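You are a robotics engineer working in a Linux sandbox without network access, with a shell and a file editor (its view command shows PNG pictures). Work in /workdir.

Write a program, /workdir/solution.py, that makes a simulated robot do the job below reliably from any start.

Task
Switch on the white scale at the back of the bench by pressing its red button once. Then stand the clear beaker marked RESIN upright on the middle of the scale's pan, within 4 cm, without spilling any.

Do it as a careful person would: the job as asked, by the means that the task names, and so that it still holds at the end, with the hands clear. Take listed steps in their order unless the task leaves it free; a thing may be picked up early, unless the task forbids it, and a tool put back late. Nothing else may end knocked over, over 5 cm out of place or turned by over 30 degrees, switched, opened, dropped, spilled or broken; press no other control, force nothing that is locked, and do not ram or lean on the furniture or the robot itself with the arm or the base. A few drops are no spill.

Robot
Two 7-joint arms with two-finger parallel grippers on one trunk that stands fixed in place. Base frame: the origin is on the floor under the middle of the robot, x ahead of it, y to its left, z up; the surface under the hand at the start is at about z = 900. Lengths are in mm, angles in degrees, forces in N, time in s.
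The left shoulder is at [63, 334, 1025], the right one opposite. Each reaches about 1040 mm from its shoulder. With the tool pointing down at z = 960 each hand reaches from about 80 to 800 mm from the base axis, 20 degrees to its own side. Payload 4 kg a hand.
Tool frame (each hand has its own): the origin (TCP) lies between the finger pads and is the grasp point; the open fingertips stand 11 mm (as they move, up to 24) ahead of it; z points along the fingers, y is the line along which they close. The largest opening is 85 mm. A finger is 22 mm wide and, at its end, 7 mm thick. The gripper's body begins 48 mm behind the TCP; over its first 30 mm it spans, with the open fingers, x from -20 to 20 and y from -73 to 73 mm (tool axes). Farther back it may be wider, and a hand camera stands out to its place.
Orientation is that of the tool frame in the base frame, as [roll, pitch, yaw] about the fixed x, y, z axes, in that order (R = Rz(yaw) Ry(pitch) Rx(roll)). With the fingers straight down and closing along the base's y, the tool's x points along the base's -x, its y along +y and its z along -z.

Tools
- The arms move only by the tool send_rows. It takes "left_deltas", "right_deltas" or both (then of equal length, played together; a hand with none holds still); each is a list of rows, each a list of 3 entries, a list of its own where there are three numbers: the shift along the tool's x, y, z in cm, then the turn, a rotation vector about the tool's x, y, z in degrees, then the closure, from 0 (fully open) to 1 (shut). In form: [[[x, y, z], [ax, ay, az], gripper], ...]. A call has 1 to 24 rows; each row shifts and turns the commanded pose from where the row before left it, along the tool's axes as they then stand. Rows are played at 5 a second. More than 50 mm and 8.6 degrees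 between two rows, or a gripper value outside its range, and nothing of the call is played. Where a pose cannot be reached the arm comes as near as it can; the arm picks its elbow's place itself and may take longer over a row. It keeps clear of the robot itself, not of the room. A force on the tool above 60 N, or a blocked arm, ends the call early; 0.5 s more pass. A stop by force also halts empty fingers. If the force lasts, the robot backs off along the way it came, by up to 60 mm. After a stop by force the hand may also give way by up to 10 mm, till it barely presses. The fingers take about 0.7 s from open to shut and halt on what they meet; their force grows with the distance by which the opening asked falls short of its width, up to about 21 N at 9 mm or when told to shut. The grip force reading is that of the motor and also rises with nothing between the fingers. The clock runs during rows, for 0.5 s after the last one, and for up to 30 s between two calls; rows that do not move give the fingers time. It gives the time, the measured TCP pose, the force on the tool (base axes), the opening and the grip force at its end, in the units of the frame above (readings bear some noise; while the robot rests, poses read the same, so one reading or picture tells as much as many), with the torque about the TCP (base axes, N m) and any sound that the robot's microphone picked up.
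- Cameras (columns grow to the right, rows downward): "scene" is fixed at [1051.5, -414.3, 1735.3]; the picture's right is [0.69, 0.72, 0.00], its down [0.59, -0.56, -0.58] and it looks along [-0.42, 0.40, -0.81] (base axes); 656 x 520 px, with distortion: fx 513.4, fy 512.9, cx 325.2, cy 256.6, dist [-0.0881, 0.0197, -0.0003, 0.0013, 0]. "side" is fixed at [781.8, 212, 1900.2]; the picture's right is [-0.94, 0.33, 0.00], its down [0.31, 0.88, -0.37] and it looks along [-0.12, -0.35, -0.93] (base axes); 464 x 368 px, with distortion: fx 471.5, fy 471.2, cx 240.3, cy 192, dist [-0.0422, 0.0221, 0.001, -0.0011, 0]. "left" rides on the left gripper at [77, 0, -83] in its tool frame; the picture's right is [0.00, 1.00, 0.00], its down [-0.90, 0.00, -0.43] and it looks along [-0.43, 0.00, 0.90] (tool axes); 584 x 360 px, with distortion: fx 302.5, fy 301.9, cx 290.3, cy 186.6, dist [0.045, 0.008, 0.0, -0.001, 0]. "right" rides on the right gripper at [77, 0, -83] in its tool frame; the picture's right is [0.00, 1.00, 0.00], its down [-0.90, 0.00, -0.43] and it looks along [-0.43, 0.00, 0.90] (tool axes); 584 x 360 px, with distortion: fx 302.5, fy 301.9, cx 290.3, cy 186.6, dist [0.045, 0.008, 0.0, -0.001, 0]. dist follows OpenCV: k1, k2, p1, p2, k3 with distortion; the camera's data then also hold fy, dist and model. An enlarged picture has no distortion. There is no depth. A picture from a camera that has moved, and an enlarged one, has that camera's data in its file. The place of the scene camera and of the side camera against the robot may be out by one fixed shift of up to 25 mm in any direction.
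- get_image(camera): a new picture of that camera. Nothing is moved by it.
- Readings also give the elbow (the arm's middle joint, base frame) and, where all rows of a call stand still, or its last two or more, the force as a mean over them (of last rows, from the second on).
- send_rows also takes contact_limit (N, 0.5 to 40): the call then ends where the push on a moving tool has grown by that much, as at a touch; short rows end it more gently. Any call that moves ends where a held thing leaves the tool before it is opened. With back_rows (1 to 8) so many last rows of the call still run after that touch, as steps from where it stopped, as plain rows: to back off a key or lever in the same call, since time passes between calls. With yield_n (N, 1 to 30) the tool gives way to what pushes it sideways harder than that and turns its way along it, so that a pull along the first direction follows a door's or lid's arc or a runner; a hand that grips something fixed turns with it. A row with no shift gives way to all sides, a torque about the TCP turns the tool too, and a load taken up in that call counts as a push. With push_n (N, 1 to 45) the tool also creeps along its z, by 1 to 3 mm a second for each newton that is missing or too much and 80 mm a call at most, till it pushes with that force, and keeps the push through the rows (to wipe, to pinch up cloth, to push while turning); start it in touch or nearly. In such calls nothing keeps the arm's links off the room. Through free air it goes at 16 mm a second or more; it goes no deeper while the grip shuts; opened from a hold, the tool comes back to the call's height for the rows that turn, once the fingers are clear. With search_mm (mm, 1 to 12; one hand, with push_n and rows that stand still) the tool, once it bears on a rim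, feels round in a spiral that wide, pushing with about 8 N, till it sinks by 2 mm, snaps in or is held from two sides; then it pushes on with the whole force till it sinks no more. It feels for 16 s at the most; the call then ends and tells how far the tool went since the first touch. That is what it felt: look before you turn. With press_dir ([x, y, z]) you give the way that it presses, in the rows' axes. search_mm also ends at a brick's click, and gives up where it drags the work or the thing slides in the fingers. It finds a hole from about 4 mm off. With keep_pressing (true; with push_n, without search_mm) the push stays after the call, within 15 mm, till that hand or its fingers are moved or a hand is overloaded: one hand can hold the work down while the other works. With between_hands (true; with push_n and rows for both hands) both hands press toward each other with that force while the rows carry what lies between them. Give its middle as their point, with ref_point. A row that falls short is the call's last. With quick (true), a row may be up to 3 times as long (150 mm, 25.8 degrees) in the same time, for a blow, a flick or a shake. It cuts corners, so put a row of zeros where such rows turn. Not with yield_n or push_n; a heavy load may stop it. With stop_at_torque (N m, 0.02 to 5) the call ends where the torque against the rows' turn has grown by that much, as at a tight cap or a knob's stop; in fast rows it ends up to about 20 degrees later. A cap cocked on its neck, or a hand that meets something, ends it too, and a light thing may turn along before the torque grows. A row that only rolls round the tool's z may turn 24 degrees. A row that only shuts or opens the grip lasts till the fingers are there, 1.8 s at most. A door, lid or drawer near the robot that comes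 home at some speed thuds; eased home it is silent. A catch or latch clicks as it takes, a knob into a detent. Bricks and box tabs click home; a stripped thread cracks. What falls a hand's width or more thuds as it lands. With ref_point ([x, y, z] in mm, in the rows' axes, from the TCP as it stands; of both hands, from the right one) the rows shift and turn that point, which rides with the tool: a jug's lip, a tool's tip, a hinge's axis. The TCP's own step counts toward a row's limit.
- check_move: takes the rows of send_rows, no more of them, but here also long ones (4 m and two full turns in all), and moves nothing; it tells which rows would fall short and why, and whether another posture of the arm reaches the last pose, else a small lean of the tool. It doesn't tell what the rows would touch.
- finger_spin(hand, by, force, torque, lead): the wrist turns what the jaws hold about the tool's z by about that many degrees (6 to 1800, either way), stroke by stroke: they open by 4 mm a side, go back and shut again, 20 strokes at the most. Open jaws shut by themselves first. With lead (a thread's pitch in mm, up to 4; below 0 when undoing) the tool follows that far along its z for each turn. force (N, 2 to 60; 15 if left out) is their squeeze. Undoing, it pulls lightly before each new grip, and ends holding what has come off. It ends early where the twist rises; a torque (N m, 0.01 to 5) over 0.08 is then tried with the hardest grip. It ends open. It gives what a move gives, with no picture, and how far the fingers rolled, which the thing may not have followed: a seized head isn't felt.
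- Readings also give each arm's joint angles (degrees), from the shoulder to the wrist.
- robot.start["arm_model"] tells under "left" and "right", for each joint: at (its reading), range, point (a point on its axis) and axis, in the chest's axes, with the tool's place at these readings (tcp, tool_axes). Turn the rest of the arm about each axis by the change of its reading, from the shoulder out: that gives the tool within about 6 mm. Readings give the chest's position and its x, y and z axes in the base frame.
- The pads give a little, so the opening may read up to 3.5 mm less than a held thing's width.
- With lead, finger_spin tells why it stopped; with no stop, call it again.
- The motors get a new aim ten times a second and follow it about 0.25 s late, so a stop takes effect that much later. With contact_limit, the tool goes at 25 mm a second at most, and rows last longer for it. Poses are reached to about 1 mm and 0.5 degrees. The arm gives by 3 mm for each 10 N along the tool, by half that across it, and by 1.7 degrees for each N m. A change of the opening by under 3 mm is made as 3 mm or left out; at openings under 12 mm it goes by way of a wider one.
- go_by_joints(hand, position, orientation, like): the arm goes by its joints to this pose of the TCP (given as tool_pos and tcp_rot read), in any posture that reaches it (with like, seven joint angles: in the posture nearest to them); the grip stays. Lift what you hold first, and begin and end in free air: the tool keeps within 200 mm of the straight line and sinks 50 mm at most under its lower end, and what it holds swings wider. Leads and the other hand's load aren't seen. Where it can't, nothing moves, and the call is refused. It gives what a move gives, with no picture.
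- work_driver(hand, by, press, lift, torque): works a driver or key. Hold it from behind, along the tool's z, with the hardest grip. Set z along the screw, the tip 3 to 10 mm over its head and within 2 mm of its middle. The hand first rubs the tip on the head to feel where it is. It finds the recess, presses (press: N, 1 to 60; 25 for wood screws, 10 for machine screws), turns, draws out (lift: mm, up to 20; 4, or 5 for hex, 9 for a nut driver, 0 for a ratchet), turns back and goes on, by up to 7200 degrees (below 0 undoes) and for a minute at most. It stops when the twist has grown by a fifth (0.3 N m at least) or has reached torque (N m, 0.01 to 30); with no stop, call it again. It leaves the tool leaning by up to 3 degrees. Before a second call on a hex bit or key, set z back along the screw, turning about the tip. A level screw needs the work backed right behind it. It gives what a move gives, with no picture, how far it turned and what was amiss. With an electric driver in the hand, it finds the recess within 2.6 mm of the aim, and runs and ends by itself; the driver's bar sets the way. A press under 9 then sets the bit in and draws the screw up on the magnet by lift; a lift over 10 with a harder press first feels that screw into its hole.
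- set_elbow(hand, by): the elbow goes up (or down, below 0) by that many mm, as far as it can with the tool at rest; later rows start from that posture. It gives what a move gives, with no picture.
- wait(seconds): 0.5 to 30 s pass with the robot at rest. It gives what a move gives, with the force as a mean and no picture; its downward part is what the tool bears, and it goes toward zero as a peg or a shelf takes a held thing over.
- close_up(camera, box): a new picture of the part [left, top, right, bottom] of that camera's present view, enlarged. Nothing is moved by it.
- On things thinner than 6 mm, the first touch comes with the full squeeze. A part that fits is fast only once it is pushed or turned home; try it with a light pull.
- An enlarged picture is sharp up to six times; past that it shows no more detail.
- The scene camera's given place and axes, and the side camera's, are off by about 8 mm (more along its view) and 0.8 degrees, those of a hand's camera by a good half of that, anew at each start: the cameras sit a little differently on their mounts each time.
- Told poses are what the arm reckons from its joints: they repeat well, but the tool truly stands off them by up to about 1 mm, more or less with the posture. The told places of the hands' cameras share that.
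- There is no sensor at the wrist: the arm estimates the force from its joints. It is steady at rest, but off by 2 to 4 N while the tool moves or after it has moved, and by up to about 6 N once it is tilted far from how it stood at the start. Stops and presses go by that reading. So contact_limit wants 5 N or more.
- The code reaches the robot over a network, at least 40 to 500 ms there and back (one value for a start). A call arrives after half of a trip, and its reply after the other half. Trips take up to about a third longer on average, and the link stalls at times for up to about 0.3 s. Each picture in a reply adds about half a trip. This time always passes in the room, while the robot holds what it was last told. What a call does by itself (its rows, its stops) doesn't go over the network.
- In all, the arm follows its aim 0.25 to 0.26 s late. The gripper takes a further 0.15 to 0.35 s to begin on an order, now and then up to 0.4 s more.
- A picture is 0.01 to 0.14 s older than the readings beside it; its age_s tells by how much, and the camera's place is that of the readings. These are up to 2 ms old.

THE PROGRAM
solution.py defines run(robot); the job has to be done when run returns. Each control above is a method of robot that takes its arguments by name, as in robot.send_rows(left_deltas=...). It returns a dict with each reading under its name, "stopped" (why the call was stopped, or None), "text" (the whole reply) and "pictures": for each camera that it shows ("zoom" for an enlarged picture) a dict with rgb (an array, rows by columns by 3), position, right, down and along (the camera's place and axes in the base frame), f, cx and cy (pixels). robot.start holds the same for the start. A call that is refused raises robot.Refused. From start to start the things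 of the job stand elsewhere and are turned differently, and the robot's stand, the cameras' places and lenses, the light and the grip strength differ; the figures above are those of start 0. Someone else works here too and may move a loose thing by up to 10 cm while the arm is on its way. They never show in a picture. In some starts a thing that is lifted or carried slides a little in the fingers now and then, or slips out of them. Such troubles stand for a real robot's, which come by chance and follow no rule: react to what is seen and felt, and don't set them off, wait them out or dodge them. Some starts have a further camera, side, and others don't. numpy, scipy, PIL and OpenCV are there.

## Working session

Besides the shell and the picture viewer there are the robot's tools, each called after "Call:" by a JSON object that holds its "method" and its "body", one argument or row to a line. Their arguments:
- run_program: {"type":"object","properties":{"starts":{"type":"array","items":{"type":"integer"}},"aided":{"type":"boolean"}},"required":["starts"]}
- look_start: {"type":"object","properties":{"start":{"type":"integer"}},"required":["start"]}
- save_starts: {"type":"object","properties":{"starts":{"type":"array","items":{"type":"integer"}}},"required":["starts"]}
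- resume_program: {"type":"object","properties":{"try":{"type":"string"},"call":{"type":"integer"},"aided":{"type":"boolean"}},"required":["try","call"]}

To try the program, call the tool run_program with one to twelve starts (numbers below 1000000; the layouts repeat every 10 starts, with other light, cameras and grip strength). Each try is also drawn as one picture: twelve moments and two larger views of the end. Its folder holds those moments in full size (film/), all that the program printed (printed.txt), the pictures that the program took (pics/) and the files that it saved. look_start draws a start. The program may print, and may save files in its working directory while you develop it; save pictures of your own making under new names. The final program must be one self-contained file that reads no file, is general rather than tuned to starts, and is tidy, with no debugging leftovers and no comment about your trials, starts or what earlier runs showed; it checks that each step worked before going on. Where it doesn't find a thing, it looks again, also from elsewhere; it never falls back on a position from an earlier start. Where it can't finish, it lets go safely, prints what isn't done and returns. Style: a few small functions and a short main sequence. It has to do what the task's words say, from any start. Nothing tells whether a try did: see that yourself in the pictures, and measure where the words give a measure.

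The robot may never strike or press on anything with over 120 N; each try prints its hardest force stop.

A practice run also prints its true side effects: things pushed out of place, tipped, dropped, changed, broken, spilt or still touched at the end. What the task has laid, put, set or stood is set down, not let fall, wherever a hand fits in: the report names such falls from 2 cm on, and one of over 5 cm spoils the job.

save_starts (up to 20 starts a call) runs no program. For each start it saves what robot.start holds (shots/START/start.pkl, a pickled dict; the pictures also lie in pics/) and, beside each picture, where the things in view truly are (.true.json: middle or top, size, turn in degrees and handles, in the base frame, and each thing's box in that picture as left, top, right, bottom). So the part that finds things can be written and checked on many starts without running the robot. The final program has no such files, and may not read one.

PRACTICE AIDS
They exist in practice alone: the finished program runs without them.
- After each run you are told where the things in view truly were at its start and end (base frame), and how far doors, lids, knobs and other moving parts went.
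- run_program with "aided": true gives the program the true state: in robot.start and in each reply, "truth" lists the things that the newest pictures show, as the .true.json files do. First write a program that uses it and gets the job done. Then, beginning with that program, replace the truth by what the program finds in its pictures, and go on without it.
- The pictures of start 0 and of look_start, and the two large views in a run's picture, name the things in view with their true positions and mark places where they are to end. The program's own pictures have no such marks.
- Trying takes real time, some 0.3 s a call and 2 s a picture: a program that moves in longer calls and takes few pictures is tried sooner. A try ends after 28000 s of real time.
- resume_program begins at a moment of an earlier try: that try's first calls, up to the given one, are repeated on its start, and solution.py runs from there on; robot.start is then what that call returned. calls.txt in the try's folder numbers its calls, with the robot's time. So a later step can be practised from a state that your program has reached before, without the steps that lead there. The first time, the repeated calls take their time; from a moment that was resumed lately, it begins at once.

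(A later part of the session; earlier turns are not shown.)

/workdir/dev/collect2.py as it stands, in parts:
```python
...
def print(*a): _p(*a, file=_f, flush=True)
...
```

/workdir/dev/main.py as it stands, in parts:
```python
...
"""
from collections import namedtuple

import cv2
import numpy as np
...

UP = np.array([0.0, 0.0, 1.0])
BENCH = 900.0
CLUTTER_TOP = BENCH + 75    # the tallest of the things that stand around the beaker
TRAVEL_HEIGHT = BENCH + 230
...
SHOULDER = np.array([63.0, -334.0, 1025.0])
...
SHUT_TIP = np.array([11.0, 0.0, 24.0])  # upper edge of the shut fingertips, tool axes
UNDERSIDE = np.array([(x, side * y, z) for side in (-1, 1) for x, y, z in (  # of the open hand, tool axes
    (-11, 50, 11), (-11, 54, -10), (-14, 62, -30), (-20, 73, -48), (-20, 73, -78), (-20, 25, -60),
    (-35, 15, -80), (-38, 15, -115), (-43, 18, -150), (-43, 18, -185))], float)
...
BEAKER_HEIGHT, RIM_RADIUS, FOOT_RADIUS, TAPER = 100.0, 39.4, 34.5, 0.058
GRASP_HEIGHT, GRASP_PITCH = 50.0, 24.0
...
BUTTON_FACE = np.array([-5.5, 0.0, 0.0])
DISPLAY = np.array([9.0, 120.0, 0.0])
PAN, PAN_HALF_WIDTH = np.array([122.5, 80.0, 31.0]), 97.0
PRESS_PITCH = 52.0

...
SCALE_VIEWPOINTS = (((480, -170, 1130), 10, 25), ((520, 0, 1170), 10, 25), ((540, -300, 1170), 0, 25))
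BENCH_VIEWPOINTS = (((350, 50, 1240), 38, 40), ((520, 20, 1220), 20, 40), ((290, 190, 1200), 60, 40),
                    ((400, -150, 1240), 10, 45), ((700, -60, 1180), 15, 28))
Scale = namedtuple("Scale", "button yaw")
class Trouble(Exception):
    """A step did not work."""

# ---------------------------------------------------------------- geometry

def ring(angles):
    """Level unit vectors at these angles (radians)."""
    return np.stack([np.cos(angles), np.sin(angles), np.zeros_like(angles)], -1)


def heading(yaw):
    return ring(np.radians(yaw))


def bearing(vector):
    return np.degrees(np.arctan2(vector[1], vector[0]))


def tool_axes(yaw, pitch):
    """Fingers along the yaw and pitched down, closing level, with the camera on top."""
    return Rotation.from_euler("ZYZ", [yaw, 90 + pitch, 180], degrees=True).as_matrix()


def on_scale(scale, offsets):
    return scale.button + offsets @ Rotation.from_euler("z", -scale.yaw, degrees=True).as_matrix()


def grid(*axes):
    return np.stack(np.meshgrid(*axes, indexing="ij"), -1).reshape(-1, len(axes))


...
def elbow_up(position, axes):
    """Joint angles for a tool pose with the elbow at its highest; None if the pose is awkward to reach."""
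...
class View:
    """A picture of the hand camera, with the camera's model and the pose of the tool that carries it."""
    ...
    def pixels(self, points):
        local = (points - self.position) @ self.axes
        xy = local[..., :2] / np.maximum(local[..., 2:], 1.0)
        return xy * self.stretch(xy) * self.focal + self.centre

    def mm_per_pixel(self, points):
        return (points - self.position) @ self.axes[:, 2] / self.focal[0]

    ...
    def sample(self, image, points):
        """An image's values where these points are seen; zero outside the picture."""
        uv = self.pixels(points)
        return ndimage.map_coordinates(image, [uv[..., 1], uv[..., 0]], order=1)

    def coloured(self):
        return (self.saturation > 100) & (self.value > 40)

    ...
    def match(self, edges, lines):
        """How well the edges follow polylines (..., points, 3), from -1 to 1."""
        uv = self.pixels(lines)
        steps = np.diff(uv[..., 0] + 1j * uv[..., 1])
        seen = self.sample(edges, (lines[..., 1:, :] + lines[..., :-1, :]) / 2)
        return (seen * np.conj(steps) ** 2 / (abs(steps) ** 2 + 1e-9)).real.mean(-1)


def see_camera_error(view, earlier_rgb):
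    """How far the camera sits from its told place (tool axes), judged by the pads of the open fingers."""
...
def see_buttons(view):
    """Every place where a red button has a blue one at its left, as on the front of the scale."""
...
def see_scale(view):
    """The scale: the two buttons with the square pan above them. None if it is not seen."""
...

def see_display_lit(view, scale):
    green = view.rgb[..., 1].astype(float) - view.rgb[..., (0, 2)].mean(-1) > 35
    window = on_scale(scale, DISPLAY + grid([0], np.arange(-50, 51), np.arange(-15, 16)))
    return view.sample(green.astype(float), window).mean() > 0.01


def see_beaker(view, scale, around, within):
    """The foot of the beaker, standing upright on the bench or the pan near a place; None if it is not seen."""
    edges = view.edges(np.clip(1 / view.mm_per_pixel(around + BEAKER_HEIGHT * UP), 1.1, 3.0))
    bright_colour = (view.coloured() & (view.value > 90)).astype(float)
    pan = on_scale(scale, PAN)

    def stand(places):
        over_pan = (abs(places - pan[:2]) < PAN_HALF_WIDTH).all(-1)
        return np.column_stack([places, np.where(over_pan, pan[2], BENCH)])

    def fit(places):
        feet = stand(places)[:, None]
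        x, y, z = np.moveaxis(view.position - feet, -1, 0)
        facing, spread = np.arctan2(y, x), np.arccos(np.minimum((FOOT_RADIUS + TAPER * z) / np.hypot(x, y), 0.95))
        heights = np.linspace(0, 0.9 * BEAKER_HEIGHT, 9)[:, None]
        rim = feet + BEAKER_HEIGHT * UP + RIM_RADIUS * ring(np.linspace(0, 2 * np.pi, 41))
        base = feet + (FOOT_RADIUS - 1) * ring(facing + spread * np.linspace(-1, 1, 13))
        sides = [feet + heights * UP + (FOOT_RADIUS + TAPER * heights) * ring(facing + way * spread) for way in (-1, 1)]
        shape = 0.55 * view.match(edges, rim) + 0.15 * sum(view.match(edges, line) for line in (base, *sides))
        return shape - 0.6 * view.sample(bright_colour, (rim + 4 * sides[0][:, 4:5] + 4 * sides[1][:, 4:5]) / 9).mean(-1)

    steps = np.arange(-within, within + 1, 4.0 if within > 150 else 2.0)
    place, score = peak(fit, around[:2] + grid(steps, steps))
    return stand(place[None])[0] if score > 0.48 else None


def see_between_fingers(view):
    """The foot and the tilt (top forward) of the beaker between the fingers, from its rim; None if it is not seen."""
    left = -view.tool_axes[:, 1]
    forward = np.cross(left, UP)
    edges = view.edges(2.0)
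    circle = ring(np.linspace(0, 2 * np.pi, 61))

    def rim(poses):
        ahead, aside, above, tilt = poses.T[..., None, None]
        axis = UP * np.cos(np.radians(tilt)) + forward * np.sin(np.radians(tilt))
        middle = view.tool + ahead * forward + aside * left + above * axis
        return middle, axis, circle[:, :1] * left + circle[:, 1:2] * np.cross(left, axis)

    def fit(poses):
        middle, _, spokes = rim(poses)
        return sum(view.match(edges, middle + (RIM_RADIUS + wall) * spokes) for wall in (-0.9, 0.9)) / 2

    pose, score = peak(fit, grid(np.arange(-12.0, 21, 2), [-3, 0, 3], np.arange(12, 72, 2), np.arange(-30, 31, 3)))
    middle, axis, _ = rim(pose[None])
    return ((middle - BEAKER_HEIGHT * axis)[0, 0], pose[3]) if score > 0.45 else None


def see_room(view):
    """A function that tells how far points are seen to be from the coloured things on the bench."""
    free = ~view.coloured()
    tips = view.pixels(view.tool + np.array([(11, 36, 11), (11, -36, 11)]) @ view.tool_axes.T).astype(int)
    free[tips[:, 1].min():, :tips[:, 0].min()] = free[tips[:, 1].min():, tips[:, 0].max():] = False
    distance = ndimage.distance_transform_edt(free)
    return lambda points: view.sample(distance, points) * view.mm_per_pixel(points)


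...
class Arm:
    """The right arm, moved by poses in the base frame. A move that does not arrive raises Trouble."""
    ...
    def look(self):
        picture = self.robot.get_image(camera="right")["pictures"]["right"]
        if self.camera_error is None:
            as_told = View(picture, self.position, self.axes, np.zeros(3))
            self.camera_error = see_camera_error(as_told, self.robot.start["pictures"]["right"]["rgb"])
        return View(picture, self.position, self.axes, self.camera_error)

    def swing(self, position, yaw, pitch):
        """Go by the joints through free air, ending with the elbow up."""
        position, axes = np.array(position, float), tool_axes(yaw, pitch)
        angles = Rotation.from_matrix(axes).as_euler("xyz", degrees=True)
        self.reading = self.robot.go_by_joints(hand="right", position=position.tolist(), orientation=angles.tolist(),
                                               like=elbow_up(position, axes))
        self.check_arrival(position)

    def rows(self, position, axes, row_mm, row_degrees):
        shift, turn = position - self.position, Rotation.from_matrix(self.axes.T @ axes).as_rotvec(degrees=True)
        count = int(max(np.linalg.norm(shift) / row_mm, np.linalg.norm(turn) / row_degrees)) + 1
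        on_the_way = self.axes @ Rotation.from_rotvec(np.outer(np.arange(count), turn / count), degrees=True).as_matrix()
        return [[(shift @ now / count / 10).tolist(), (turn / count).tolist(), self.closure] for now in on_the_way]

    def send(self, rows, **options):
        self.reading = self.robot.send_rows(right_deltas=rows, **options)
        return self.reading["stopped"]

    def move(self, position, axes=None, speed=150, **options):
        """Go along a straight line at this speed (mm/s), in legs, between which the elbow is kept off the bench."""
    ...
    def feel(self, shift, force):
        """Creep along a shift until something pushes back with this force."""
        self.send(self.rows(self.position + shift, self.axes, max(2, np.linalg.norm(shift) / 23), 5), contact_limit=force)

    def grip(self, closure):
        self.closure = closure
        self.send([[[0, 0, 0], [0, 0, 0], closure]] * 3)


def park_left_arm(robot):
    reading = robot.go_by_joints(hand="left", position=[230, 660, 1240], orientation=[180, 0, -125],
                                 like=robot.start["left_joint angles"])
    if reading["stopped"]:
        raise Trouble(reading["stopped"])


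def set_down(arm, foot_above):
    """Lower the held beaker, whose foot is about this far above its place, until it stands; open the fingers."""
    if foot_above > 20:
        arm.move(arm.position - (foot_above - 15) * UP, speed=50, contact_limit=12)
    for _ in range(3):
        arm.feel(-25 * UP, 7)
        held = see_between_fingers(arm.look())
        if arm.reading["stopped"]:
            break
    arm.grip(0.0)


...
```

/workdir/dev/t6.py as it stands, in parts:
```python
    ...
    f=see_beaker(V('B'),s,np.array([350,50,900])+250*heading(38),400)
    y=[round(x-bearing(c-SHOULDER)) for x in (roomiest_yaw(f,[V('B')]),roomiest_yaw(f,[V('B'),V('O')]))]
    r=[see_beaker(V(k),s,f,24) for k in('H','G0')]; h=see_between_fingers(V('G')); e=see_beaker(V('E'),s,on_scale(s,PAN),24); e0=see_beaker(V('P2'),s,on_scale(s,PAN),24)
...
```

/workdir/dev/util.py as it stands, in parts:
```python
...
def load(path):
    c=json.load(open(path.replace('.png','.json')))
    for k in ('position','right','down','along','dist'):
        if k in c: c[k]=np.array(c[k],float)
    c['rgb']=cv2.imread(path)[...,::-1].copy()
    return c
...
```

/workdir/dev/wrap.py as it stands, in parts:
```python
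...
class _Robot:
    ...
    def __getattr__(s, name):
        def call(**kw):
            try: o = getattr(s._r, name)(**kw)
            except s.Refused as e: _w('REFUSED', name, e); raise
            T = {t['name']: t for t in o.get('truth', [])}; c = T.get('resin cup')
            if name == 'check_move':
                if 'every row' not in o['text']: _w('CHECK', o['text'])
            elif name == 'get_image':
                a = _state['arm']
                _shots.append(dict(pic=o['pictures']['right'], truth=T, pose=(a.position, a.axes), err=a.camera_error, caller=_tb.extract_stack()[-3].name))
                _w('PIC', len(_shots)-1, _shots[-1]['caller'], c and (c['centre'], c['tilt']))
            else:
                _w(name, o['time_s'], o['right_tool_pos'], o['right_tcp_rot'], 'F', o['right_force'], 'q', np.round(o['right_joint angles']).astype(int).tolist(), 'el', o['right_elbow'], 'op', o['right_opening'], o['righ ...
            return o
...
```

View /workdir/view/a.png

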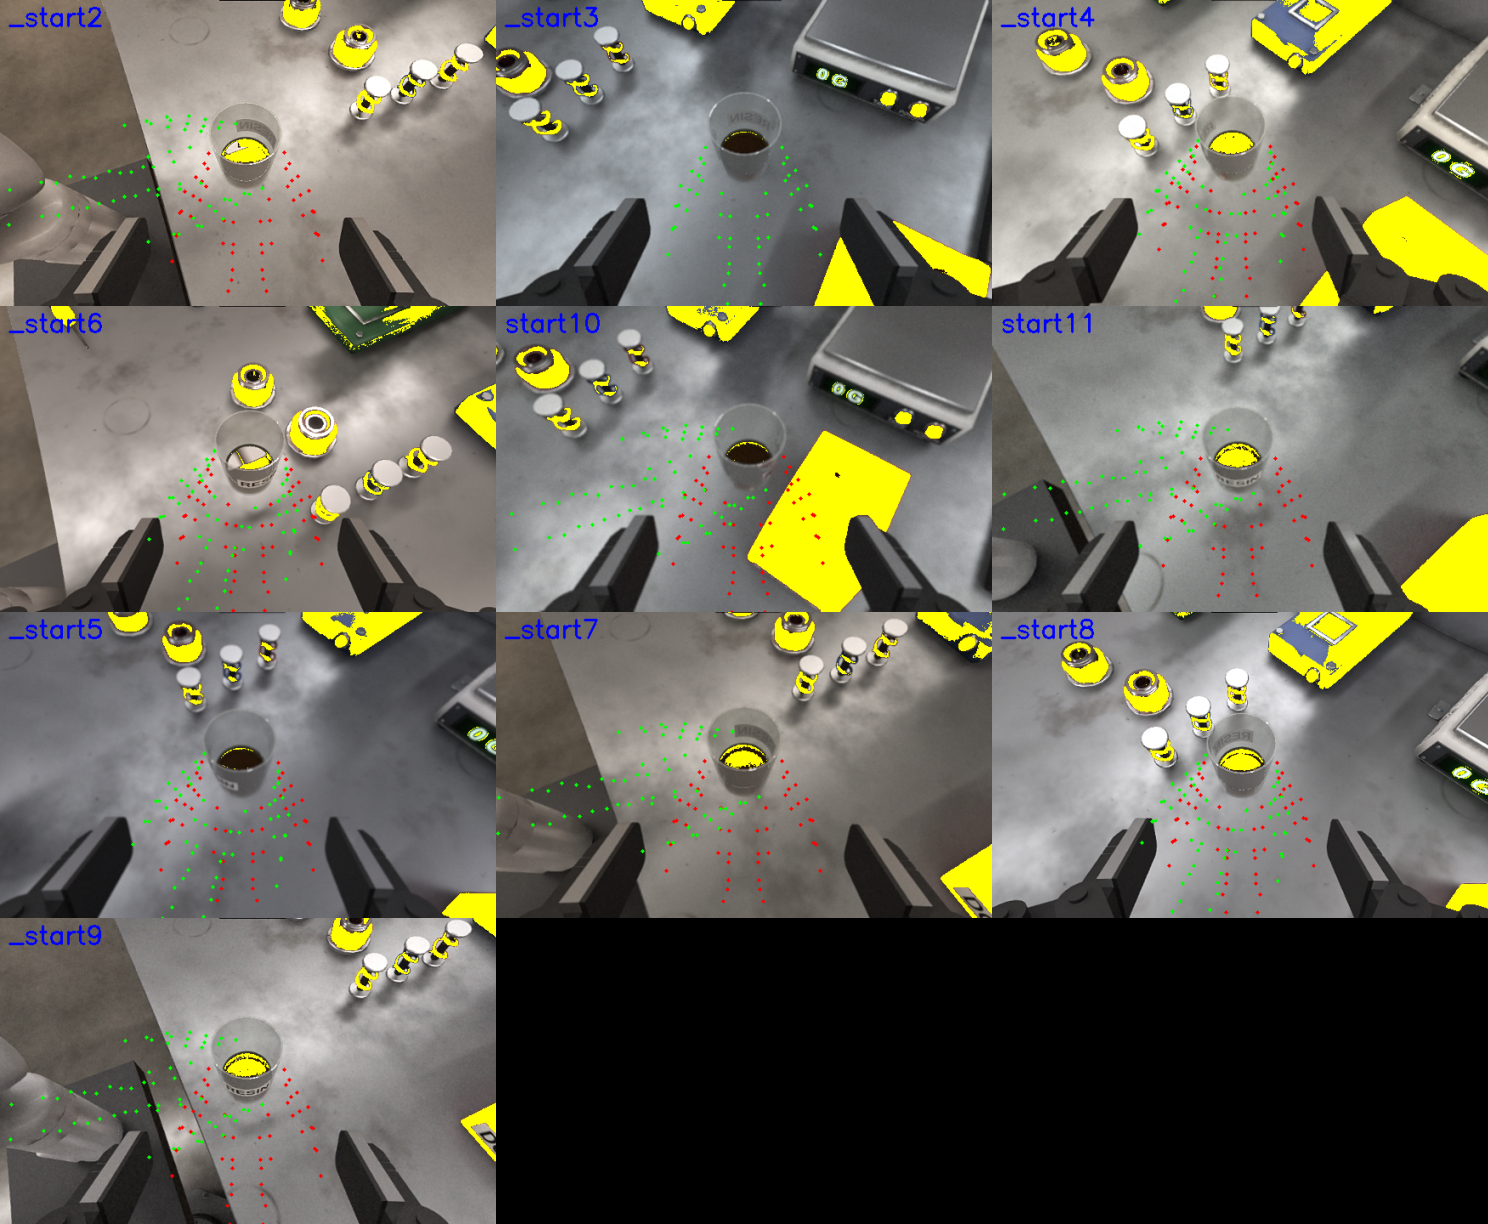

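```bash
cd /workdir && cp dev/main.py dev/main_v1.py && python - <<'E'
s=open('dev/main.py').read()
def rep(a,b,new):
    global s
    i=s.index(a); j=s.index(b,i) if b else len(s)
    s=s[:i]+new+s[j:]
s=s.replace("from collections import namedtuple\n","from collections import namedtuple\nfrom contextlib import suppress\n")
rep("def see_display_lit","def see_beaker",'''def see_display_lit(view, scale):
    """Whether green digits stand out in the display."""
    greenness = view.rgb[..., 1] - view.rgb[..., (0, 2)].mean(-1)
    window = view.sample(greenness, on_scale(scale, DISPLAY + grid([0], np.arange(-50, 51), np.arange(-15, 16))))
    return np.percentile(window, 98) - np.median(window) > 13


''')
rep("        heights = np.linspace(0, 0.9","    steps = np.arange",'''        rim = feet + BEAKER_HEIGHT * UP + RIM_RADIUS * CIRCLE
        base = feet + (FOOT_RADIUS - 1) * ring(facing + spread * np.linspace(-1, 1, 13))
        sides = [feet + heights * UP + radii * ring(facing + way * spread) for way in (-1, 1)]
        shape = 0.55 * view.match(edges, rim) + 0.15 * sum(view.match(edges, line) for line in (base, *sides))
        paint = view.sample(bright_colour, feet + BEAKER_HEIGHT / 2 * UP + 5 * CIRCLE).mean(-1)
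        return shape - 0.6 * paint

''')
s=s.replace("""    pan = on_scale(scale, PAN)

    def stand(places):""","""    heights = np.linspace(0, 0.9 * BEAKER_HEIGHT, 9)[:, None]
    radii, pan = FOOT_RADIUS + TAPER * heights, on_scale(scale, PAN)

    def stand(places):""")
s=s.replace("    circle = ring(np.linspace(0, 2 * np.pi, 61))\n","").replace("circle[:, :1] * left + circle[:, 1:2]","CIRCLE[:, :1] * left + CIRCLE[:, 1:2]")
s=s.replace("UP = np.array([0.0, 0.0, 1.0])\n","UP = np.array([0.0, 0.0, 1.0])\nCIRCLE = np.array([(np.cos(angle), np.sin(angle), 0) for angle in np.linspace(0, 2 * np.pi, 49)])\n")
rep("def see_room","# ------",'''def see_room(view, foot):
    """A function that tells how far points are from the coloured things that stand around the beaker."""
    free, resin = (~view.coloured()).astype(np.uint8), foot + 25 * UP
    cv2.circle(free, view.pixels(resin).astype(int).tolist(), int(1.1 * RIM_RADIUS / view.mm_per_pixel(resin)), 1, -1)
    distance = ndimage.distance_transform_edt(free)
    return lambda points: view.sample(distance, points) * view.mm_per_pixel(points)


''')
rep("def set_down",None,'''def beaker_in_hand(arm):
    """The foot and the tilt of the held beaker; where it cannot be made out, those of a grip that has not slid."""
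    if not arm.holding:
        raise Trouble("the beaker left the fingers")
    return see_between_fingers(arm.look()) or (arm.position - GRASP_HEIGHT * UP, arm.pitch - GRASP_PITCH)


def carry(arm, goal, yaw):
    """Bring the held beaker's foot to a goal, upright, in legs; before each, see how it sits in the fingers."""
    for _ in range(15):
        foot, tilt = beaker_in_hand(arm)
        remaining = np.linalg.norm(goal - foot)
        if remaining < 6:
            return
        share = min(1, 160 / remaining)
        axes = tool_axes(arm.yaw + share * (yaw - arm.yaw), np.clip(arm.pitch - tilt, 8, 30))
        aim = foot + (goal - foot) * (share, share, 1)
        arm.move(aim + axes @ arm.axes.T @ (arm.position - foot), axes, speed=90)
    raise Trouble("the beaker keeps sliding in the fingers")


def set_down(arm, level):
    """Lower the held beaker until it stands, at this level or on what it meets, and open the fingers."""
    for force in (6, 9, 12):
        height = beaker_in_hand(arm)[0][2] - level
        if height < 5:
            break
        arm.feel(-(height + 6) * UP, force)
    arm.grip(0.0)


def withdraw(arm):
    """Let go safely, draw the fingers back level from whatever is between them, and rise."""
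    if arm.holding:
        set_down(arm, BENCH)
    if arm.closure:
        arm.grip(0.0)
    if arm.position[2] < TRAVEL_HEIGHT - 10:
        arm.move(arm.position - 55 * heading(arm.yaw) + 10 * UP, speed=60)
        arm.move(arm.position * (1, 1, 0) - 50 * heading(arm.yaw) + TRAVEL_HEIGHT * UP)


# ---------------------------------------------------------------- the steps of the job

def find_scale(arm):
    for viewpoint in SCALE_VIEWPOINTS:
        arm.swing(*viewpoint)
        scale = see_scale(arm.look())
        if scale is not None:
            return scale
    raise Trouble("the scale was not found")


def before_button(scale, lift=0.0):
    """The tool pose with the shut fingertips just before the button, then lifted back along the fingers."""
    axes = tool_axes(scale.yaw, PRESS_PITCH)
    return on_scale(scale, BUTTON_FACE - (PRESS_GAP, 0, 0)) - axes @ (SHUT_TIP + (0, 0, lift)), axes


def switch_on(arm, scale):
    """Press the red button; again only if it neither clicked nor lit the display. Returns the scale, seen closer."""
    arm.move(*before_button(scale, 100))
    near = [seen.button for seen in see_buttons(arm.look()) if np.linalg.norm(seen.button - scale.button) < 25]
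    scale = Scale(near[0], scale.yaw) if near else scale
    arm.grip(1.0)
    for force in (15, 28, 42):
        arm.move(*before_button(scale), contact_limit=12)
        arm.feel((PRESS_GAP + 6 + force / 2) * heading(scale.yaw), force)
        clicked = "click" in str(arm.reading.get("heard"))
        arm.move(*before_button(scale), speed=60)
        arm.move(*before_button(scale, 100))
        if any(see_display_lit(arm.look(), scale) for _ in range(2)):
            return scale
        if clicked:
            break
    raise Trouble("the display stays dark")


def find_beaker(arm, scale):
    for position, yaw, pitch in BENCH_VIEWPOINTS:
        arm.swing(position, yaw, pitch)
        foot = see_beaker(arm.look(), scale, np.array([*position[:2], BENCH]) + 250 * heading(yaw), 400)
        if foot is not None:
            return foot
    raise Trouble("the beaker was not found standing upright")


def sight(view, scale, foot):
    """The beaker in a new view; it has to be about where it was."""
    seen = see_beaker(view, scale, foot, 24)
    if seen is None or np.linalg.norm(seen - foot) > 24:
        raise Trouble("the beaker is no longer where it was seen")
    return seen


def approach(foot, yaw):
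    """The tool positions on the way to the beaker: above it, lower, just before it, and around it."""
    grasp = foot + GRASP_HEIGHT * UP
    stations = ((110, max(TRAVEL_HEIGHT - grasp[2], 110)), (85, 95), (52, 8), (3, 0))
    return [grasp - back * heading(yaw) + up * UP for back, up in stations]


def roomiest_yaw(view, foot):
    """The direction from which the hand can take the beaker with room around it, as near straight on as may be."""
    room_at, straight = see_room(view, foot), bearing(foot - SHOULDER)

    def cost(yaw):
        axes, stations = tool_axes(yaw, GRASP_PITCH), approach(foot, yaw)
        if any(elbow_up(station, axes) is None for station in stations):
            return np.inf
        points = np.vstack([station + UNDERSIDE @ axes.T for station in np.linspace(*stations[2:], 3)])
        room = np.maximum(room_at(points), 2 * (points[:, 2] - CLUTTER_TOP))
        return (np.maximum(25 - room, 0) ** 2).mean() + 0.1 * abs(yaw - straight)

    yaw = min(straight + np.arange(-75, 61, 5), key=cost)
    if cost(yaw) == np.inf:
        raise Trouble("the beaker is out of reach")
    return yaw


def take_beaker(arm, scale, foot):
    """Close in on the beaker from its side, looking again at every station, and grip it. Returns where it stands."""
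    yaw = bearing(foot - SHOULDER)
    arm.swing(foot * (1, 1, 0) - 180 * heading(yaw) + (TRAVEL_HEIGHT + 40) * UP, yaw, 45)
    overhead = arm.look()
    foot = sight(overhead, scale, foot)
    yaw = roomiest_yaw(overhead, foot)
    arm.swing(approach(foot, yaw)[0], yaw, GRASP_PITCH)
    for station, options in ((1, {}), (2, {"contact_limit": 12}), (2, {"contact_limit": 12})):
        foot = sight(arm.look(), scale, foot)
        arm.move(approach(foot, yaw)[station], **options)
    arm.move(approach(foot, yaw)[3], speed=50, contact_limit=12)
    held = see_between_fingers(arm.look())
    if held is None or np.linalg.norm((held[0] - foot)[:2]) > 10:
        raise Trouble("the beaker is not between the fingers")
    arm.grip(1.0)
    if not arm.holding:
        raise Trouble("the fingers did not close on the beaker")
    return foot


def move_beaker(arm, foot, pan):
    """Lift the gripped beaker and stand it on the pan; if that fails, stand it back where it was."""
    height, yaw = max(pan[2], CLUTTER_TOP) + 30, arm.yaw
    above_start, above_pan = (np.array([*place[:2], height]) for place in (foot, pan))
    try:
        carry(arm, above_start, yaw)
        carry(arm, above_pan, bearing(pan - SHOULDER))
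        set_down(arm, pan[2])
    finally:
        if arm.holding:
            carry(arm, above_start, yaw)
            set_down(arm, foot[2])


def weigh_beaker(arm, scale):
    """Bring the beaker to the pan, starting afresh after any trouble, until it is seen standing on the middle."""
    pan = on_scale(scale, PAN)
    withdraw(arm)
    foot = find_beaker(arm, scale)
    for _ in range(6):
        try:
            move_beaker(arm, take_beaker(arm, scale, foot), pan)
        except (Trouble, arm.robot.Refused) as trouble:
            print("Starting afresh:", trouble)
        withdraw(arm)
        foot = see_beaker(arm.look(), scale, pan, 24)
        if foot is None:
            foot = find_beaker(arm, scale)
        if np.linalg.norm(foot - pan) < 30:
            return
    raise Trouble("the beaker could not be brought to the pan")


def run(robot):
    arm = Arm(robot)
    undone = "the scale is not switched on and the beaker is not on its pan"
    try:
        park_left_arm(robot)
        scale = switch_on(arm, find_scale(arm))
        undone = "the beaker is not on the pan"
        weigh_beaker(arm, scale)
        print("Done: the scale is on and the beaker stands on the middle of its pan.")
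    except (Trouble, robot.Refused) as trouble:
        print(f"Not done: {undone} ({trouble}).")
        with suppress(Trouble, robot.Refused):
            withdraw(arm)
''')
s=s.replace("PRESS_PITCH = 52.0","PRESS_PITCH, PRESS_GAP = 52.0, 12.0")
open('dev/main.py','w').write(s)
t=open('dev/t6.py').read()
t=t.replace("(roomiest_yaw(f,[V('B')]),roomiest_yaw(f,[V('B'),V('O')]))","(roomiest_yaw(V('O'),f),)")
open('dev/t6.py','w').write(t)
E
sed -i "s/caller=_tb.extract_stack()\[-3\].name/caller=_tb.extract_stack()[-3].name/" dev/wrap.py; python dev/t6.py; awk 'length>120{print FILENAME": "FNR}' dev/main.py
```

```text
[[39.0, -11.0, 0.0, 135.0, -77.0, -27.0, 63.0], [58.0, 8.0, 0.0, 109.0, 81.0, 43.0, -103.0], [10.0, -11.0, 0.0, 127.0, -87.0, -9.0, 83.0], [67.0, -8.0, 0.0, 98.0, 30.0, 48.0, -41.0], [49.0, 6.0, 0.0, 88.0, 33.0, 44.0, -44.0], [71.0, 3.0, 0.0, 95.0, 16.0, 33.0, -21.0], [50.0, -17.0, 0.0, 101.0, 31.0, 62.0, -47.0], [29.0, 18.0, 0.0, 91.0, 51.0, 16.0, -56.0]]
_start2 [-4. -1.  0.] [False, False, False, True] [-4. -0.  0.] [-45] [0.39, 0.76, 0.84, 0.88, 0.88, 0.71, 0.77, 0.0] 3.2
_start3 [ 3. -1.  0.] [False, False, False, True] [ 8. -0.  0.] [-40] [0.4, 0.71, 0.77, 0.79, 0.81, 0.81, 0.71, 0.0] 3.3
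_start4 [-2.  3.  0.] [False, False, False, True] [-6.  2.  0.] [-30] [0.4, 0.72, 0.73, 0.75, 0.76, 0.84, 0.73, 0.0] 3.6
_start6 [-2. -1.  0.] [False, False, False, True] [-2. -2.  0.] [-45] [0.4, 0.69, 0.81, 0.79, 0.79, 0.61, 0.75, 0.0] 3.6
start10 [ 2. -3.  0.] [False, False, False, True] [ 3. -4.  0.] [-65] [0.4, 0.68, 0.73, 0.79, 0.83, 0.45, 0.1, 0.0] 3.7
start11 [ 3. -1.  0.] [False, False, False, True] [-1.  2.  0.] [-50] [0.4, 0.72, 0.74, 0.8, 0.82, 0.75, 0.76, 0.0] 3.7
_start5 [ 1. -0.  0.] [False, False, False, True] [-2.  0.  0.] [45] [0.39, 0.74, 0.84, 0.81, 0.81, 0.77, 0.73, 0.0] 4.0
_start7 [ 5. -2.  0.] [False, False, False, True] [2. 1. 0.] [-50] [0.39, 0.72, 0.86, 0.84, 0.83, 0.64, 0.75, 0.0] 3.8
_start8 [ 0. -3.  0.] [False, False, False, True] [-1. -5.  0.] [40] [0.4, 0.77, 0.82, 0.79, 0.68, 0.74, 0.74, 0.0] 3.5
_start9 [ 3. -1.  0.] [False, False, False, True] [ 1. -1.  0.] [45] [0.4, 0.71, 0.67, 0.81, 0.84, 0.74, 0.74, 0.0] 3.9
dev/main.py: 316
dev/main.py: 347
```

```bash
cd /workdir && cat > dev/t8.py <<'E'
import sys; sys.path.insert(0,'dev')
import pickle,glob,numpy as np
from main import *
np.set_printoptions(linewidth=200)
for d in ['runs/006_start5']:
    L=pickle.load(open(d+'/log.pkl','rb')); E={e['tag']:e for e in L}
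    err=see_camera_error(View(E['S']['pic'],*E['S']['pose'],np.zeros(3)),E['B']['pic']['rgb'])
    v=View(E['O']['pic'],*E['O']['pose'],err)
    c=np.array(E['B']['truth']['resin cup']['centre'])-50*UP
    y=bearing(c-SHOULDER); axes, stations = tool_axes(y, GRASP_PITCH), approach(c, y)
    points = np.vstack([station + UNDERSIDE @ axes.T for station in np.linspace(*stations[2:], 3)])
    print(see_room(v,c)(points).round().reshape(6,10)); print(points[:,2].round().reshape(6,10))
E
python dev/t8.py
```

```text
[[111. 120. 133. 149. 164. 153. 178.   0.   0.   0.]
 [149. 157. 170. 160. 131. 166. 184.   0.   0.   0.]
 [ 94. 103. 116. 132. 146. 136. 161. 179.   0.   0.]
 [136. 145. 158. 174. 152. 152. 169. 183.   0.   0.]
 [ 77.  87.  99. 114. 129. 120. 145. 163. 183.   0.]
 [122. 131. 144. 160. 170. 138. 154. 170. 172.   0.]]
[[943. 952. 957. 959. 971. 964. 959. 970. 980. 994.]
 [943. 952. 957. 959. 971. 964. 959. 970. 980. 994.]
 [939. 948. 953. 955. 967. 960. 955. 966. 976. 990.]
 [939. 948. 953. 955. 967. 960. 955. 966. 976. 990.]
 [935. 944. 949. 951. 963. 956. 951. 962. 972. 986.]
 [935. 944. 949. 951. 963. 956. 951. 962. 972. 986.]]
```

```bash
cd /workdir && python - <<'E'
s=open('dev/main.py').read()
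s=s.replace("- 180 * heading(yaw) + (TRAVEL_HEIGHT + 40) * UP, yaw, 45)","- 200 * heading(yaw) + (TRAVEL_HEIGHT + 40) * UP, yaw, 45)")
s=s.replace("""        on_the_way = self.axes @ Rotation.from_rotvec(np.outer(np.arange(count), turn / count), degrees=True).as_matrix()
        return [[(shift @ now / count / 10).tolist(), (turn / count).tolist(), self.closure] for now in on_the_way]
""","""        turned = self.axes @ Rotation.from_rotvec(np.outer(np.arange(count), turn / count), degrees=True).as_matrix()
        return [[(shift @ now / count / 10).tolist(), (turn / count).tolist(), self.closure] for now in turned]
""")
s=s.replace("""        self.send(self.rows(self.position + shift, self.axes, max(2, np.linalg.norm(shift) / 23), 5), contact_limit=force)
""","""        row_mm = max(2, np.linalg.norm(shift) / 23)
        self.send(self.rows(self.position + shift, self.axes, row_mm, 5), contact_limit=force)
""")
open('dev/main.py','w').write(s)
E
cat dev/main.py dev/wrap.py > solution.py; python -c "import solution" && rm -f log.txt
```

```text
(no output)
```

Call:
{"method": "run_program", "body": {
  "starts": [20,21],
  "aided": true
}}

```text
start 20: the program ran to its end; ended at 113 s after 60 calls; force stops 0; side effects: none; picture: runs/007_start20/film.png
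truly, at the start (base frame, mm): parts scale power button middle [832.0, -120.0, 942.0], slid to -0.0 (shut 0.0, open 4.0); resin cup middle [668.0, 64.0, 950.0], turned 17.0 degrees; parts scale pan top [955.0, -40.0, 973.0], turned -90.0 degrees; yellow valve spring retainer middle [580.0, 320.0, 955.0], slid to -0.0 (shut 0.0, open 16.0); valve spring middle [580.0, 320.0, 917.0], turned 90.0 degrees; brake disc middle [580.0, -223.0, 902.0], turned -90.0 degrees; blue valve spring retainer middle [655.0, 320.0, 955.0], slid to -0.0 (shut 0.0, open 16.0); finished parts bin middle [650.0, -53.0, 937.0], turned -90.0 degrees; valve spring middle [655.0, 320.0, 917.0], turned 90.0 degrees
truly, at the end (base frame, mm): parts scale power button middle [832.0, -120.0, 942.0], slid to -0.0 (shut 0.0, open 4.0); resin cup middle [957.0, -42.0, 1023.0], turned 68.0 degrees; parts scale pan top [955.0, -40.0, 973.0], turned -90.0 degrees; parts scale tare button middle [832.0, -80.0, 942.0], slid to -0.0 (shut 0.0, open 4.0); finished parts bin middle [650.0, -53.0, 937.0], turned -90.0 degrees; centre nut middle [790.0, -340.0, 1004.0], turned 90.0 degrees; spring tester lever middle [911.0, 238.0, 1291.0], turned to -0.0 degrees (shut 0.0, open 70.0); spring tester ram middle [935.0, 300.0, 1157.0], slid to -0.0 (shut 0.0, open 75.0); brake disc middle [580.0, -223.0, 902.0], turned -90.0 degrees; spring tester zero button middle [843.0, 260.0, 924.0], slid to -0.0 (shut 0.0, open 4.0); red valve spring retainer middle [730.0, 320.0, 955.0], slid to -0.0 (shut 0.0, open 16.0)
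truly, parts that move: parts scale power button slides from 0 (shut) to 4 (open) mm: -0 at the start, -0 to 3.7 on the way, -0 at the end; yellow valve spring retainer slides from 0 (shut) to 16 (open) mm: -0 at the start, -0 to -0 on the way, -0 at the end; blue valve spring retainer slides from 0 (shut) to 16 (open) mm: -0 at the start, -0 to -0 on the way, -0 at the end; parts scale tare button slides from 0 (shut) to 4 (open) mm: -0 at the start, -0 to -0 on the way, -0 at the end; spring tester zero button slides from 0 (shut) to 4 (open) mm: -0 at the start, -0 to -0 on the way, -0 at the end; red valve spring retainer slides from 0 (shut) to 16 (open) mm: -0 at the start, -0 to -0 on the way, -0 at the end; red hub bearing slides from 0 (shut) to 14 (open) mm: 0 at the start, 0 to 0 on the way, 0 at the end; spring tester lever turns from 0 (shut) to 70 (open) degrees: -0 at the start, -0 to -0 on the way, -0 at the end
Done: the scale is on and the beaker stands on the middle of its pan.

start 21: the program ran to its end; ended at 109 s after 64 calls; force stops 0; side effects: none; picture: runs/007_start21/film.png
truly, at the start (base frame, mm): parts scale power button middle [833.0, -70.0, 942.0], slid to -0.0 (shut 0.0, open 4.0); resin cup middle [452.0, 184.0, 950.0], turned -37.0 degrees; parts scale pan top [955.0, 10.0, 973.0], turned -90.0 degrees; yellow valve spring retainer middle [580.0, 370.0, 955.0], slid to -0.0 (shut 0.0, open 16.0); valve spring middle [580.0, 370.0, 917.0], turned 90.0 degrees; brake disc middle [503.0, -270.0, 902.0], turned -90.0 degrees; blue valve spring retainer middle [655.0, 370.0, 955.0], slid to -0.0 (shut 0.0, open 16.0); finished parts bin middle [573.0, -100.0, 937.0], turned -90.0 degrees; valve spring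 middle [655.0, 370.0, 917.0], turned 90.0 degrees; red valve spring retainer middle [730.0, 370.0, 955.0], slid to -0.0 (shut 0.0, open 16.0); red hub bearing middle [630.0, 480.0, 934.0], slid to 0.0 (shut 0.0, open 14.0); wheel hub middle [630.0, 480.0, 914.0], turned 90.0 degrees; valve spring middle [730.0, 370.0, 917.0], turned 90.0 degrees
truly, at the end (base frame, mm): parts scale power button middle [833.0, -70.0, 942.0], slid to -0.0 (shut 0.0, open 4.0); resin cup middle [959.0, 9.0, 1023.0], turned -67.0 degrees; parts scale pan top [955.0, 10.0, 973.0], turned -90.0 degrees; parts scale tare button middle [833.0, -30.0, 942.0], slid to -0.0 (shut 0.0, open 4.0); centre nut middle [790.0, -290.0, 1004.0], turned 90.0 degrees; finished parts bin middle [573.0, -100.0, 937.0], turned -90.0 degrees; spring tester lever middle [911.0, 288.0, 1291.0], turned to -0.0 degrees (shut 0.0, open 70.0); spring tester ram middle [935.0, 350.0, 1157.0], slid to -0.0 (shut 0.0, open 75.0); spring tester zero button middle [843.0, 310.0, 924.0], slid to -0.0 (shut 0.0, open 4.0); screwdriver middle [350.0, 900.0, 912.0], turned -80.0 degrees
truly, parts that move: parts scale power button slides from 0 (shut) to 4 (open) mm: -0 at the start, -0 to 3.2 on the way, -0 at the end; yellow valve spring retainer slides from 0 (shut) to 16 (open) mm: -0 at the start, -0 to -0 on the way, -0 at the end; blue valve spring retainer slides from 0 (shut) to 16 (open) mm: -0 at the start, -0 to -0 on the way, -0 at the end; red valve spring retainer slides from 0 (shut) to 16 (open) mm: -0 at the start, -0 to -0 on the way, -0 at the end; red hub bearing slides from 0 (shut) to 14 (open) mm: 0 at the start, 0 to 0 on the way, 0 at the end; parts scale tare button slides from 0 (shut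) to 4 (open) mm: -0 at the start, -0 to -0 on the way, -0 at the end; spring tester zero button slides from 0 (shut) to 4 (open) mm: -0 at the start, -0 to -0 on the way, -0 at the end; gold hub bearing slides from 0 (shut) to 14 (open) mm: 0 at the start, 0 to 0 on the way, 0 at the end
Done: the scale is on and the beaker stands on the middle of its pan.
```

```bash
cd /workdir && cut -c1-230 runs/007_start20/log.txt
```

```text
go_by_joints 4.9 [344.8, -149.9, 1227.4] [179.9, 0.1, 179.9] F [-0.3, 1.1, -0.8] q [31, 5, -1, 68, 0, 107, 148] el [94.2, -316.0, 1444.2] op 85.2 0.0  None
go_by_joints 12.5 [479.8, -169.6, 1130.1] [-179.5, -65.1, 9.7] F [1.9, 1.5, 0.9] q [34, -11, -2, 135, -75, -25, 61] el [-1.0, -379.0, 1438.1] op 85.2 0.0  None
PIC 0 find_scale ([668.0, 64.0, 950.0], 0)
   peak [[1.28, -1.7, -5.35], 0.4]
   peak [[-3.52, 2.58, -0.28], 0.76]
   see_scale [[832.0, -117.45, 942.0], -0.28]
send_rows 17.5 [729.7, -117.8, 1032.1] [179.6, -37.7, -0.1] F [-0.2, -0.3, -0.1] q [15, 34, -16, 76, -142, -42, 132] el [287.8, -276.1, 1373.8] op 85.2 0.1  None
PIC 1 switch_on ([668.0, 64.0, 950.0], 0)
send_rows 20.5 [729.4, -118.3, 1032.4] [179.5, -37.8, -0.1] F [0.4, -0.6, 0.1] q [15, 34, -16, 76, -142, -42, 132] el [287.1, -275.9, 1374.9] op 0.0 16.9  None
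send_rows 25.7 [792.3, -118.2, 954.3] [-179.9, -38.1, -0.4] F [-1.3, 0.7, -0.1] q [15, 45, -14, 69, -139, -36, 131] el [350.1, -260.0, 1321.7] op 0.0 16.9  None
send_rows 29.1 [806.2, -118.7, 954.2] [179.9, -37.4, -0.4] F [-3.4, -0.2, -0.2] q [14, 48, -16, 64, -140, -39, 134] el [362.1, -261.9, 1308.9] op 0.0 11.0 click STOP stopped in row 13 (right hand): the force on the tool changed by
send_rows 30.7 [793.2, -118.4, 954.3] [-179.8, -38.8, -0.1] F [1.6, 0.8, 0.4] q [14, 45, -14, 70, -138, -35, 130] el [350.0, -262.1, 1322.1] op 0.0 16.6  None
send_rows 32.9 [728.7, -117.6, 1032.7] [-179.8, -37.8, -0.6] F [-0.3, 0.1, -1.5] q [14, 34, -17, 76, -142, -42, 131] el [286.9, -277.0, 1375.1] op 0.0 16.6  None
PIC 2 <genexpr> ([668.0, 64.0, 950.0], 0)
   see_display_lit bool
send_rows 35.6 [729.0, -117.6, 1032.6] [-179.8, -37.8, -0.6] F [-0.3, -0.1, -1.5] q [14, 34, -17, 76, -142, -42, 131] el [286.9, -277.0, 1375.1] op 85.2 0.0  None
send_rows 37.7 [674.0, -117.6, 1042.2] [-179.8, -37.9, -0.6] F [0.9, -0.5, 0.1] q [16, 27, -17, 86, -140, -40, 126] el [244.0, -284.0, 1401.0] op 85.2 0.1  None
send_rows 39.7 [624.1, -117.9, 1129.3] [-179.8, -37.8, -0.7] F [0.7, -2.3, -1.0] q [15, 18, -20, 83, -146, -52, 132] el [186.1, -301.9, 1425.0] op 85.2 0.0  None
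go_by_joints 50.0 [350.2, 50.2, 1239.8] [-180.0, -49.7, 38.2] F [1.5, 0.1, 0.4] q [64, -8, -2, 98, 28, 47, -39] el [38.9, -383.9, 1441.9] op 85.2 0.1  None
PIC 3 find_beaker ([668.0, 64.0, 950.0], 0)
   peak [[666.62, 68.01], 0.78]
go_by_joints 55.0 [500.4, -43.5, 1170.0] [179.6, -44.9, 33.9] F [0.2, 0.6, 0.6] q [45, -1, 12, 101, -1, 35, 2] el [61.0, -335.9, 1446.0] op 85.2 0.0  None
PIC 4 take_beaker ([668.0, 64.0, 950.0], 0)
   peak [[666.35, 66.79], 0.79]
   roomiest_yaw -31.4
go_by_joints 61.4 [571.9, 124.1, 1130.5] [179.5, -65.9, -30.9] F [2.2, -1.2, -0.3] q [67, 55, 4, 36, 62, 95, -93] el [201.0, -14.8, 1264.9] op 85.2 0.0  None
PIC 5 take_beaker ([668.0, 64.0, 950.0], 0)
   peak [[668.76, 67.76], 0.81]
send_rows 63.8 [597.1, 111.9, 1045.1] [-179.4, -66.2, -32.1] F [2.7, 0.6, 1.2] q [64, 58, 2, 47, 64, 88, -105] el [220.0, -12.9, 1250.1] op 85.2 0.0  None
PIC 6 take_beaker ([668.0, 64.0, 950.0], 0)
   peak [[667.24, 68.33], 0.85]
send_rows 69.2 [623.0, 95.4, 957.6] [-179.8, -66.1, -31.7] F [2.0, -0.7, 0.4] q [62, 62, 4, 53, 64, 80, -114] el [240.0, -2.8, 1218.1] op 85.2 0.0  None
PIC 7 take_beaker ([668.0, 64.0, 950.0], 0)
   peak [[666.79, 67.33], 0.84]
send_rows 71.2 [622.3, 94.7, 957.7] [-179.8, -66.0, -31.7] F [2.2, -0.5, -0.2] q [62, 62, 4, 53, 64, 80, -114] el [239.0, -3.0, 1219.8] op 85.2 0.0  None
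send_rows 74.3 [664.6, 68.5, 949.8] [-179.9, -66.0, -31.6] F [0.6, 0.1, -0.6] q [58, 63, 3, 54, 67, 76, -113] el [266.0, -17.0, 1216.1] op 85.2 0.2  None
PIC 8 take_beaker ([668.0, 64.0, 950.0], 0)
   peak [[3.67, -0.34, 51.23, -0.99], 0.92]
   see_between_fingers [[668.27, 65.85, 901.03], -0.99]
send_rows 78.1 [664.2, 69.1, 950.2] [-180.0, -66.1, -31.5] F [0.7, 0.0, -0.3] q [58, 63, 3, 54, 67, 76, -113] el [266.0, -17.0, 1216.1] op 73.2 21.0  None
PIC 9 beaker_in_hand ([669.0, 65.0, 950.0], 0)
   peak [[4.18, 0.19, 50.94, -0.43], 0.93]
   see_between_fingers [[668.18, 66.88, 901.14], -0.43]
send_rows 82.2 [662.7, 69.7, 1054.6] [-179.8, -65.3, -31.6] F [2.5, 0.3, -2.0] q [57, 56, 3, 47, 64, 81, -101] el [254.0, -37.9, 1258.1] op 73.2 20.9  None
PIC 10 beaker_in_hand ([667.0, 65.0, 1054.0], 1)
   peak [[3.93, -0.28, 50.52, 0.76], 0.78]
   see_between_fingers [[665.35, 67.76, 1005.13], 0.76]
PIC 11 beaker_in_hand ([667.0, 65.0, 1054.0], 1)
   peak [[3.86, -0.18, 50.53, 0.77], 0.78]
   see_between_fingers [[665.33, 67.88, 1005.14], 0.77]
send_rows 88.4 [811.6, 12.9, 1054.8] [179.6, -66.0, -5.5] F [1.9, 0.0, -1.4] q [39, 48, 2, 66, 79, 39, -98] el [305.0, -138.1, 1307.0] op 73.2 20.6  None
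PIC 12 beaker_in_hand ([817.0, 10.0, 1055.0], 0)
   peak [[4.0, -0.36, 51.25, -0.19], 0.79]
   see_between_fingers [[815.7, 12.12, 1006.05], -0.19]
send_rows 93.3 [951.7, -40.2, 1055.1] [179.8, -66.1, 18.6] F [1.5, -1.5, -1.9] q [6, 61, -36, 47, 74, 19, -46] el [424.0, -298.1, 1234.2] op 73.2 20.7  None
PIC 13 beaker_in_hand ([957.0, -42.0, 1056.0], 0)
   peak [[4.55, -0.88, 50.46, -0.83], 0.75]
   see_between_fingers [[956.97, -39.38, 1005.56], -0.83]
PIC 14 beaker_in_hand ([957.0, -42.0, 1055.0], 0)
   peak [[4.5, -0.54, 49.93, -0.74], 0.75]
   see_between_fingers [[956.75, -39.09, 1005.04], -0.74]
send_rows 101.6 [951.9, -39.6, 1022.1] [179.6, -66.3, 18.7] F [3.1, -0.3, 3.8] q [8, 61, -28, 50, 79, 13, -57] el [424.0, -285.1, 1231.9] op 73.2 20.6  None
PIC 15 beaker_in_hand ([957.0, -42.0, 1023.0], 0)
   peak [[3.63, -0.81, 51.34, -0.22], 0.78]
   see_between_fingers [[955.77, -39.16, 973.45], -0.22]
send_rows 105.8 [951.9, -39.5, 1022.0] [179.7, -66.2, 18.6] F [1.9, -0.3, -0.1] q [8, 61, -28, 50, 78, 14, -57] el [424.1, -285.1, 1231.0] op 85.2 0.0  None
send_rows 108.0 [900.2, -57.8, 1027.4] [179.8, -66.1, 18.5] F [2.2, -0.5, 0.6] q [7, 52, -23, 67, 115, 11, -100] el [387.9, -295.1, 1286.1] op 85.2 0.1  None
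send_rows 109.1 [899.4, -56.4, 1031.6] [179.7, -66.1, 18.7] F [1.9, -0.7, 0.3] q [8, 51, -21, 67, 112, 10, -99] el [385.0, -289.9, 1289.0] op 85.2 0.1  None
send_rows 111.2 [851.5, -71.8, 1127.8] [179.8, -65.9, 18.4] F [1.7, -0.4, -0.6] q [3, 40, -28, 72, 79, 14, -65] el [330.1, -322.2, 1347.1] op 85.2 0.2  None
send_rows 112.3 [852.7, -72.7, 1131.8] [179.9, -66.1, 18.9] F [2.3, 0.1, 1.1] q [2, 41, -30, 71, 78, 14, -62] el [330.8, -327.1, 1346.2] op 85.2 0.0  None
PIC 16 weigh_beaker ([957.0, -42.0, 1023.0], 0)
   peak [[955.31, -38.32], 0.82]
```

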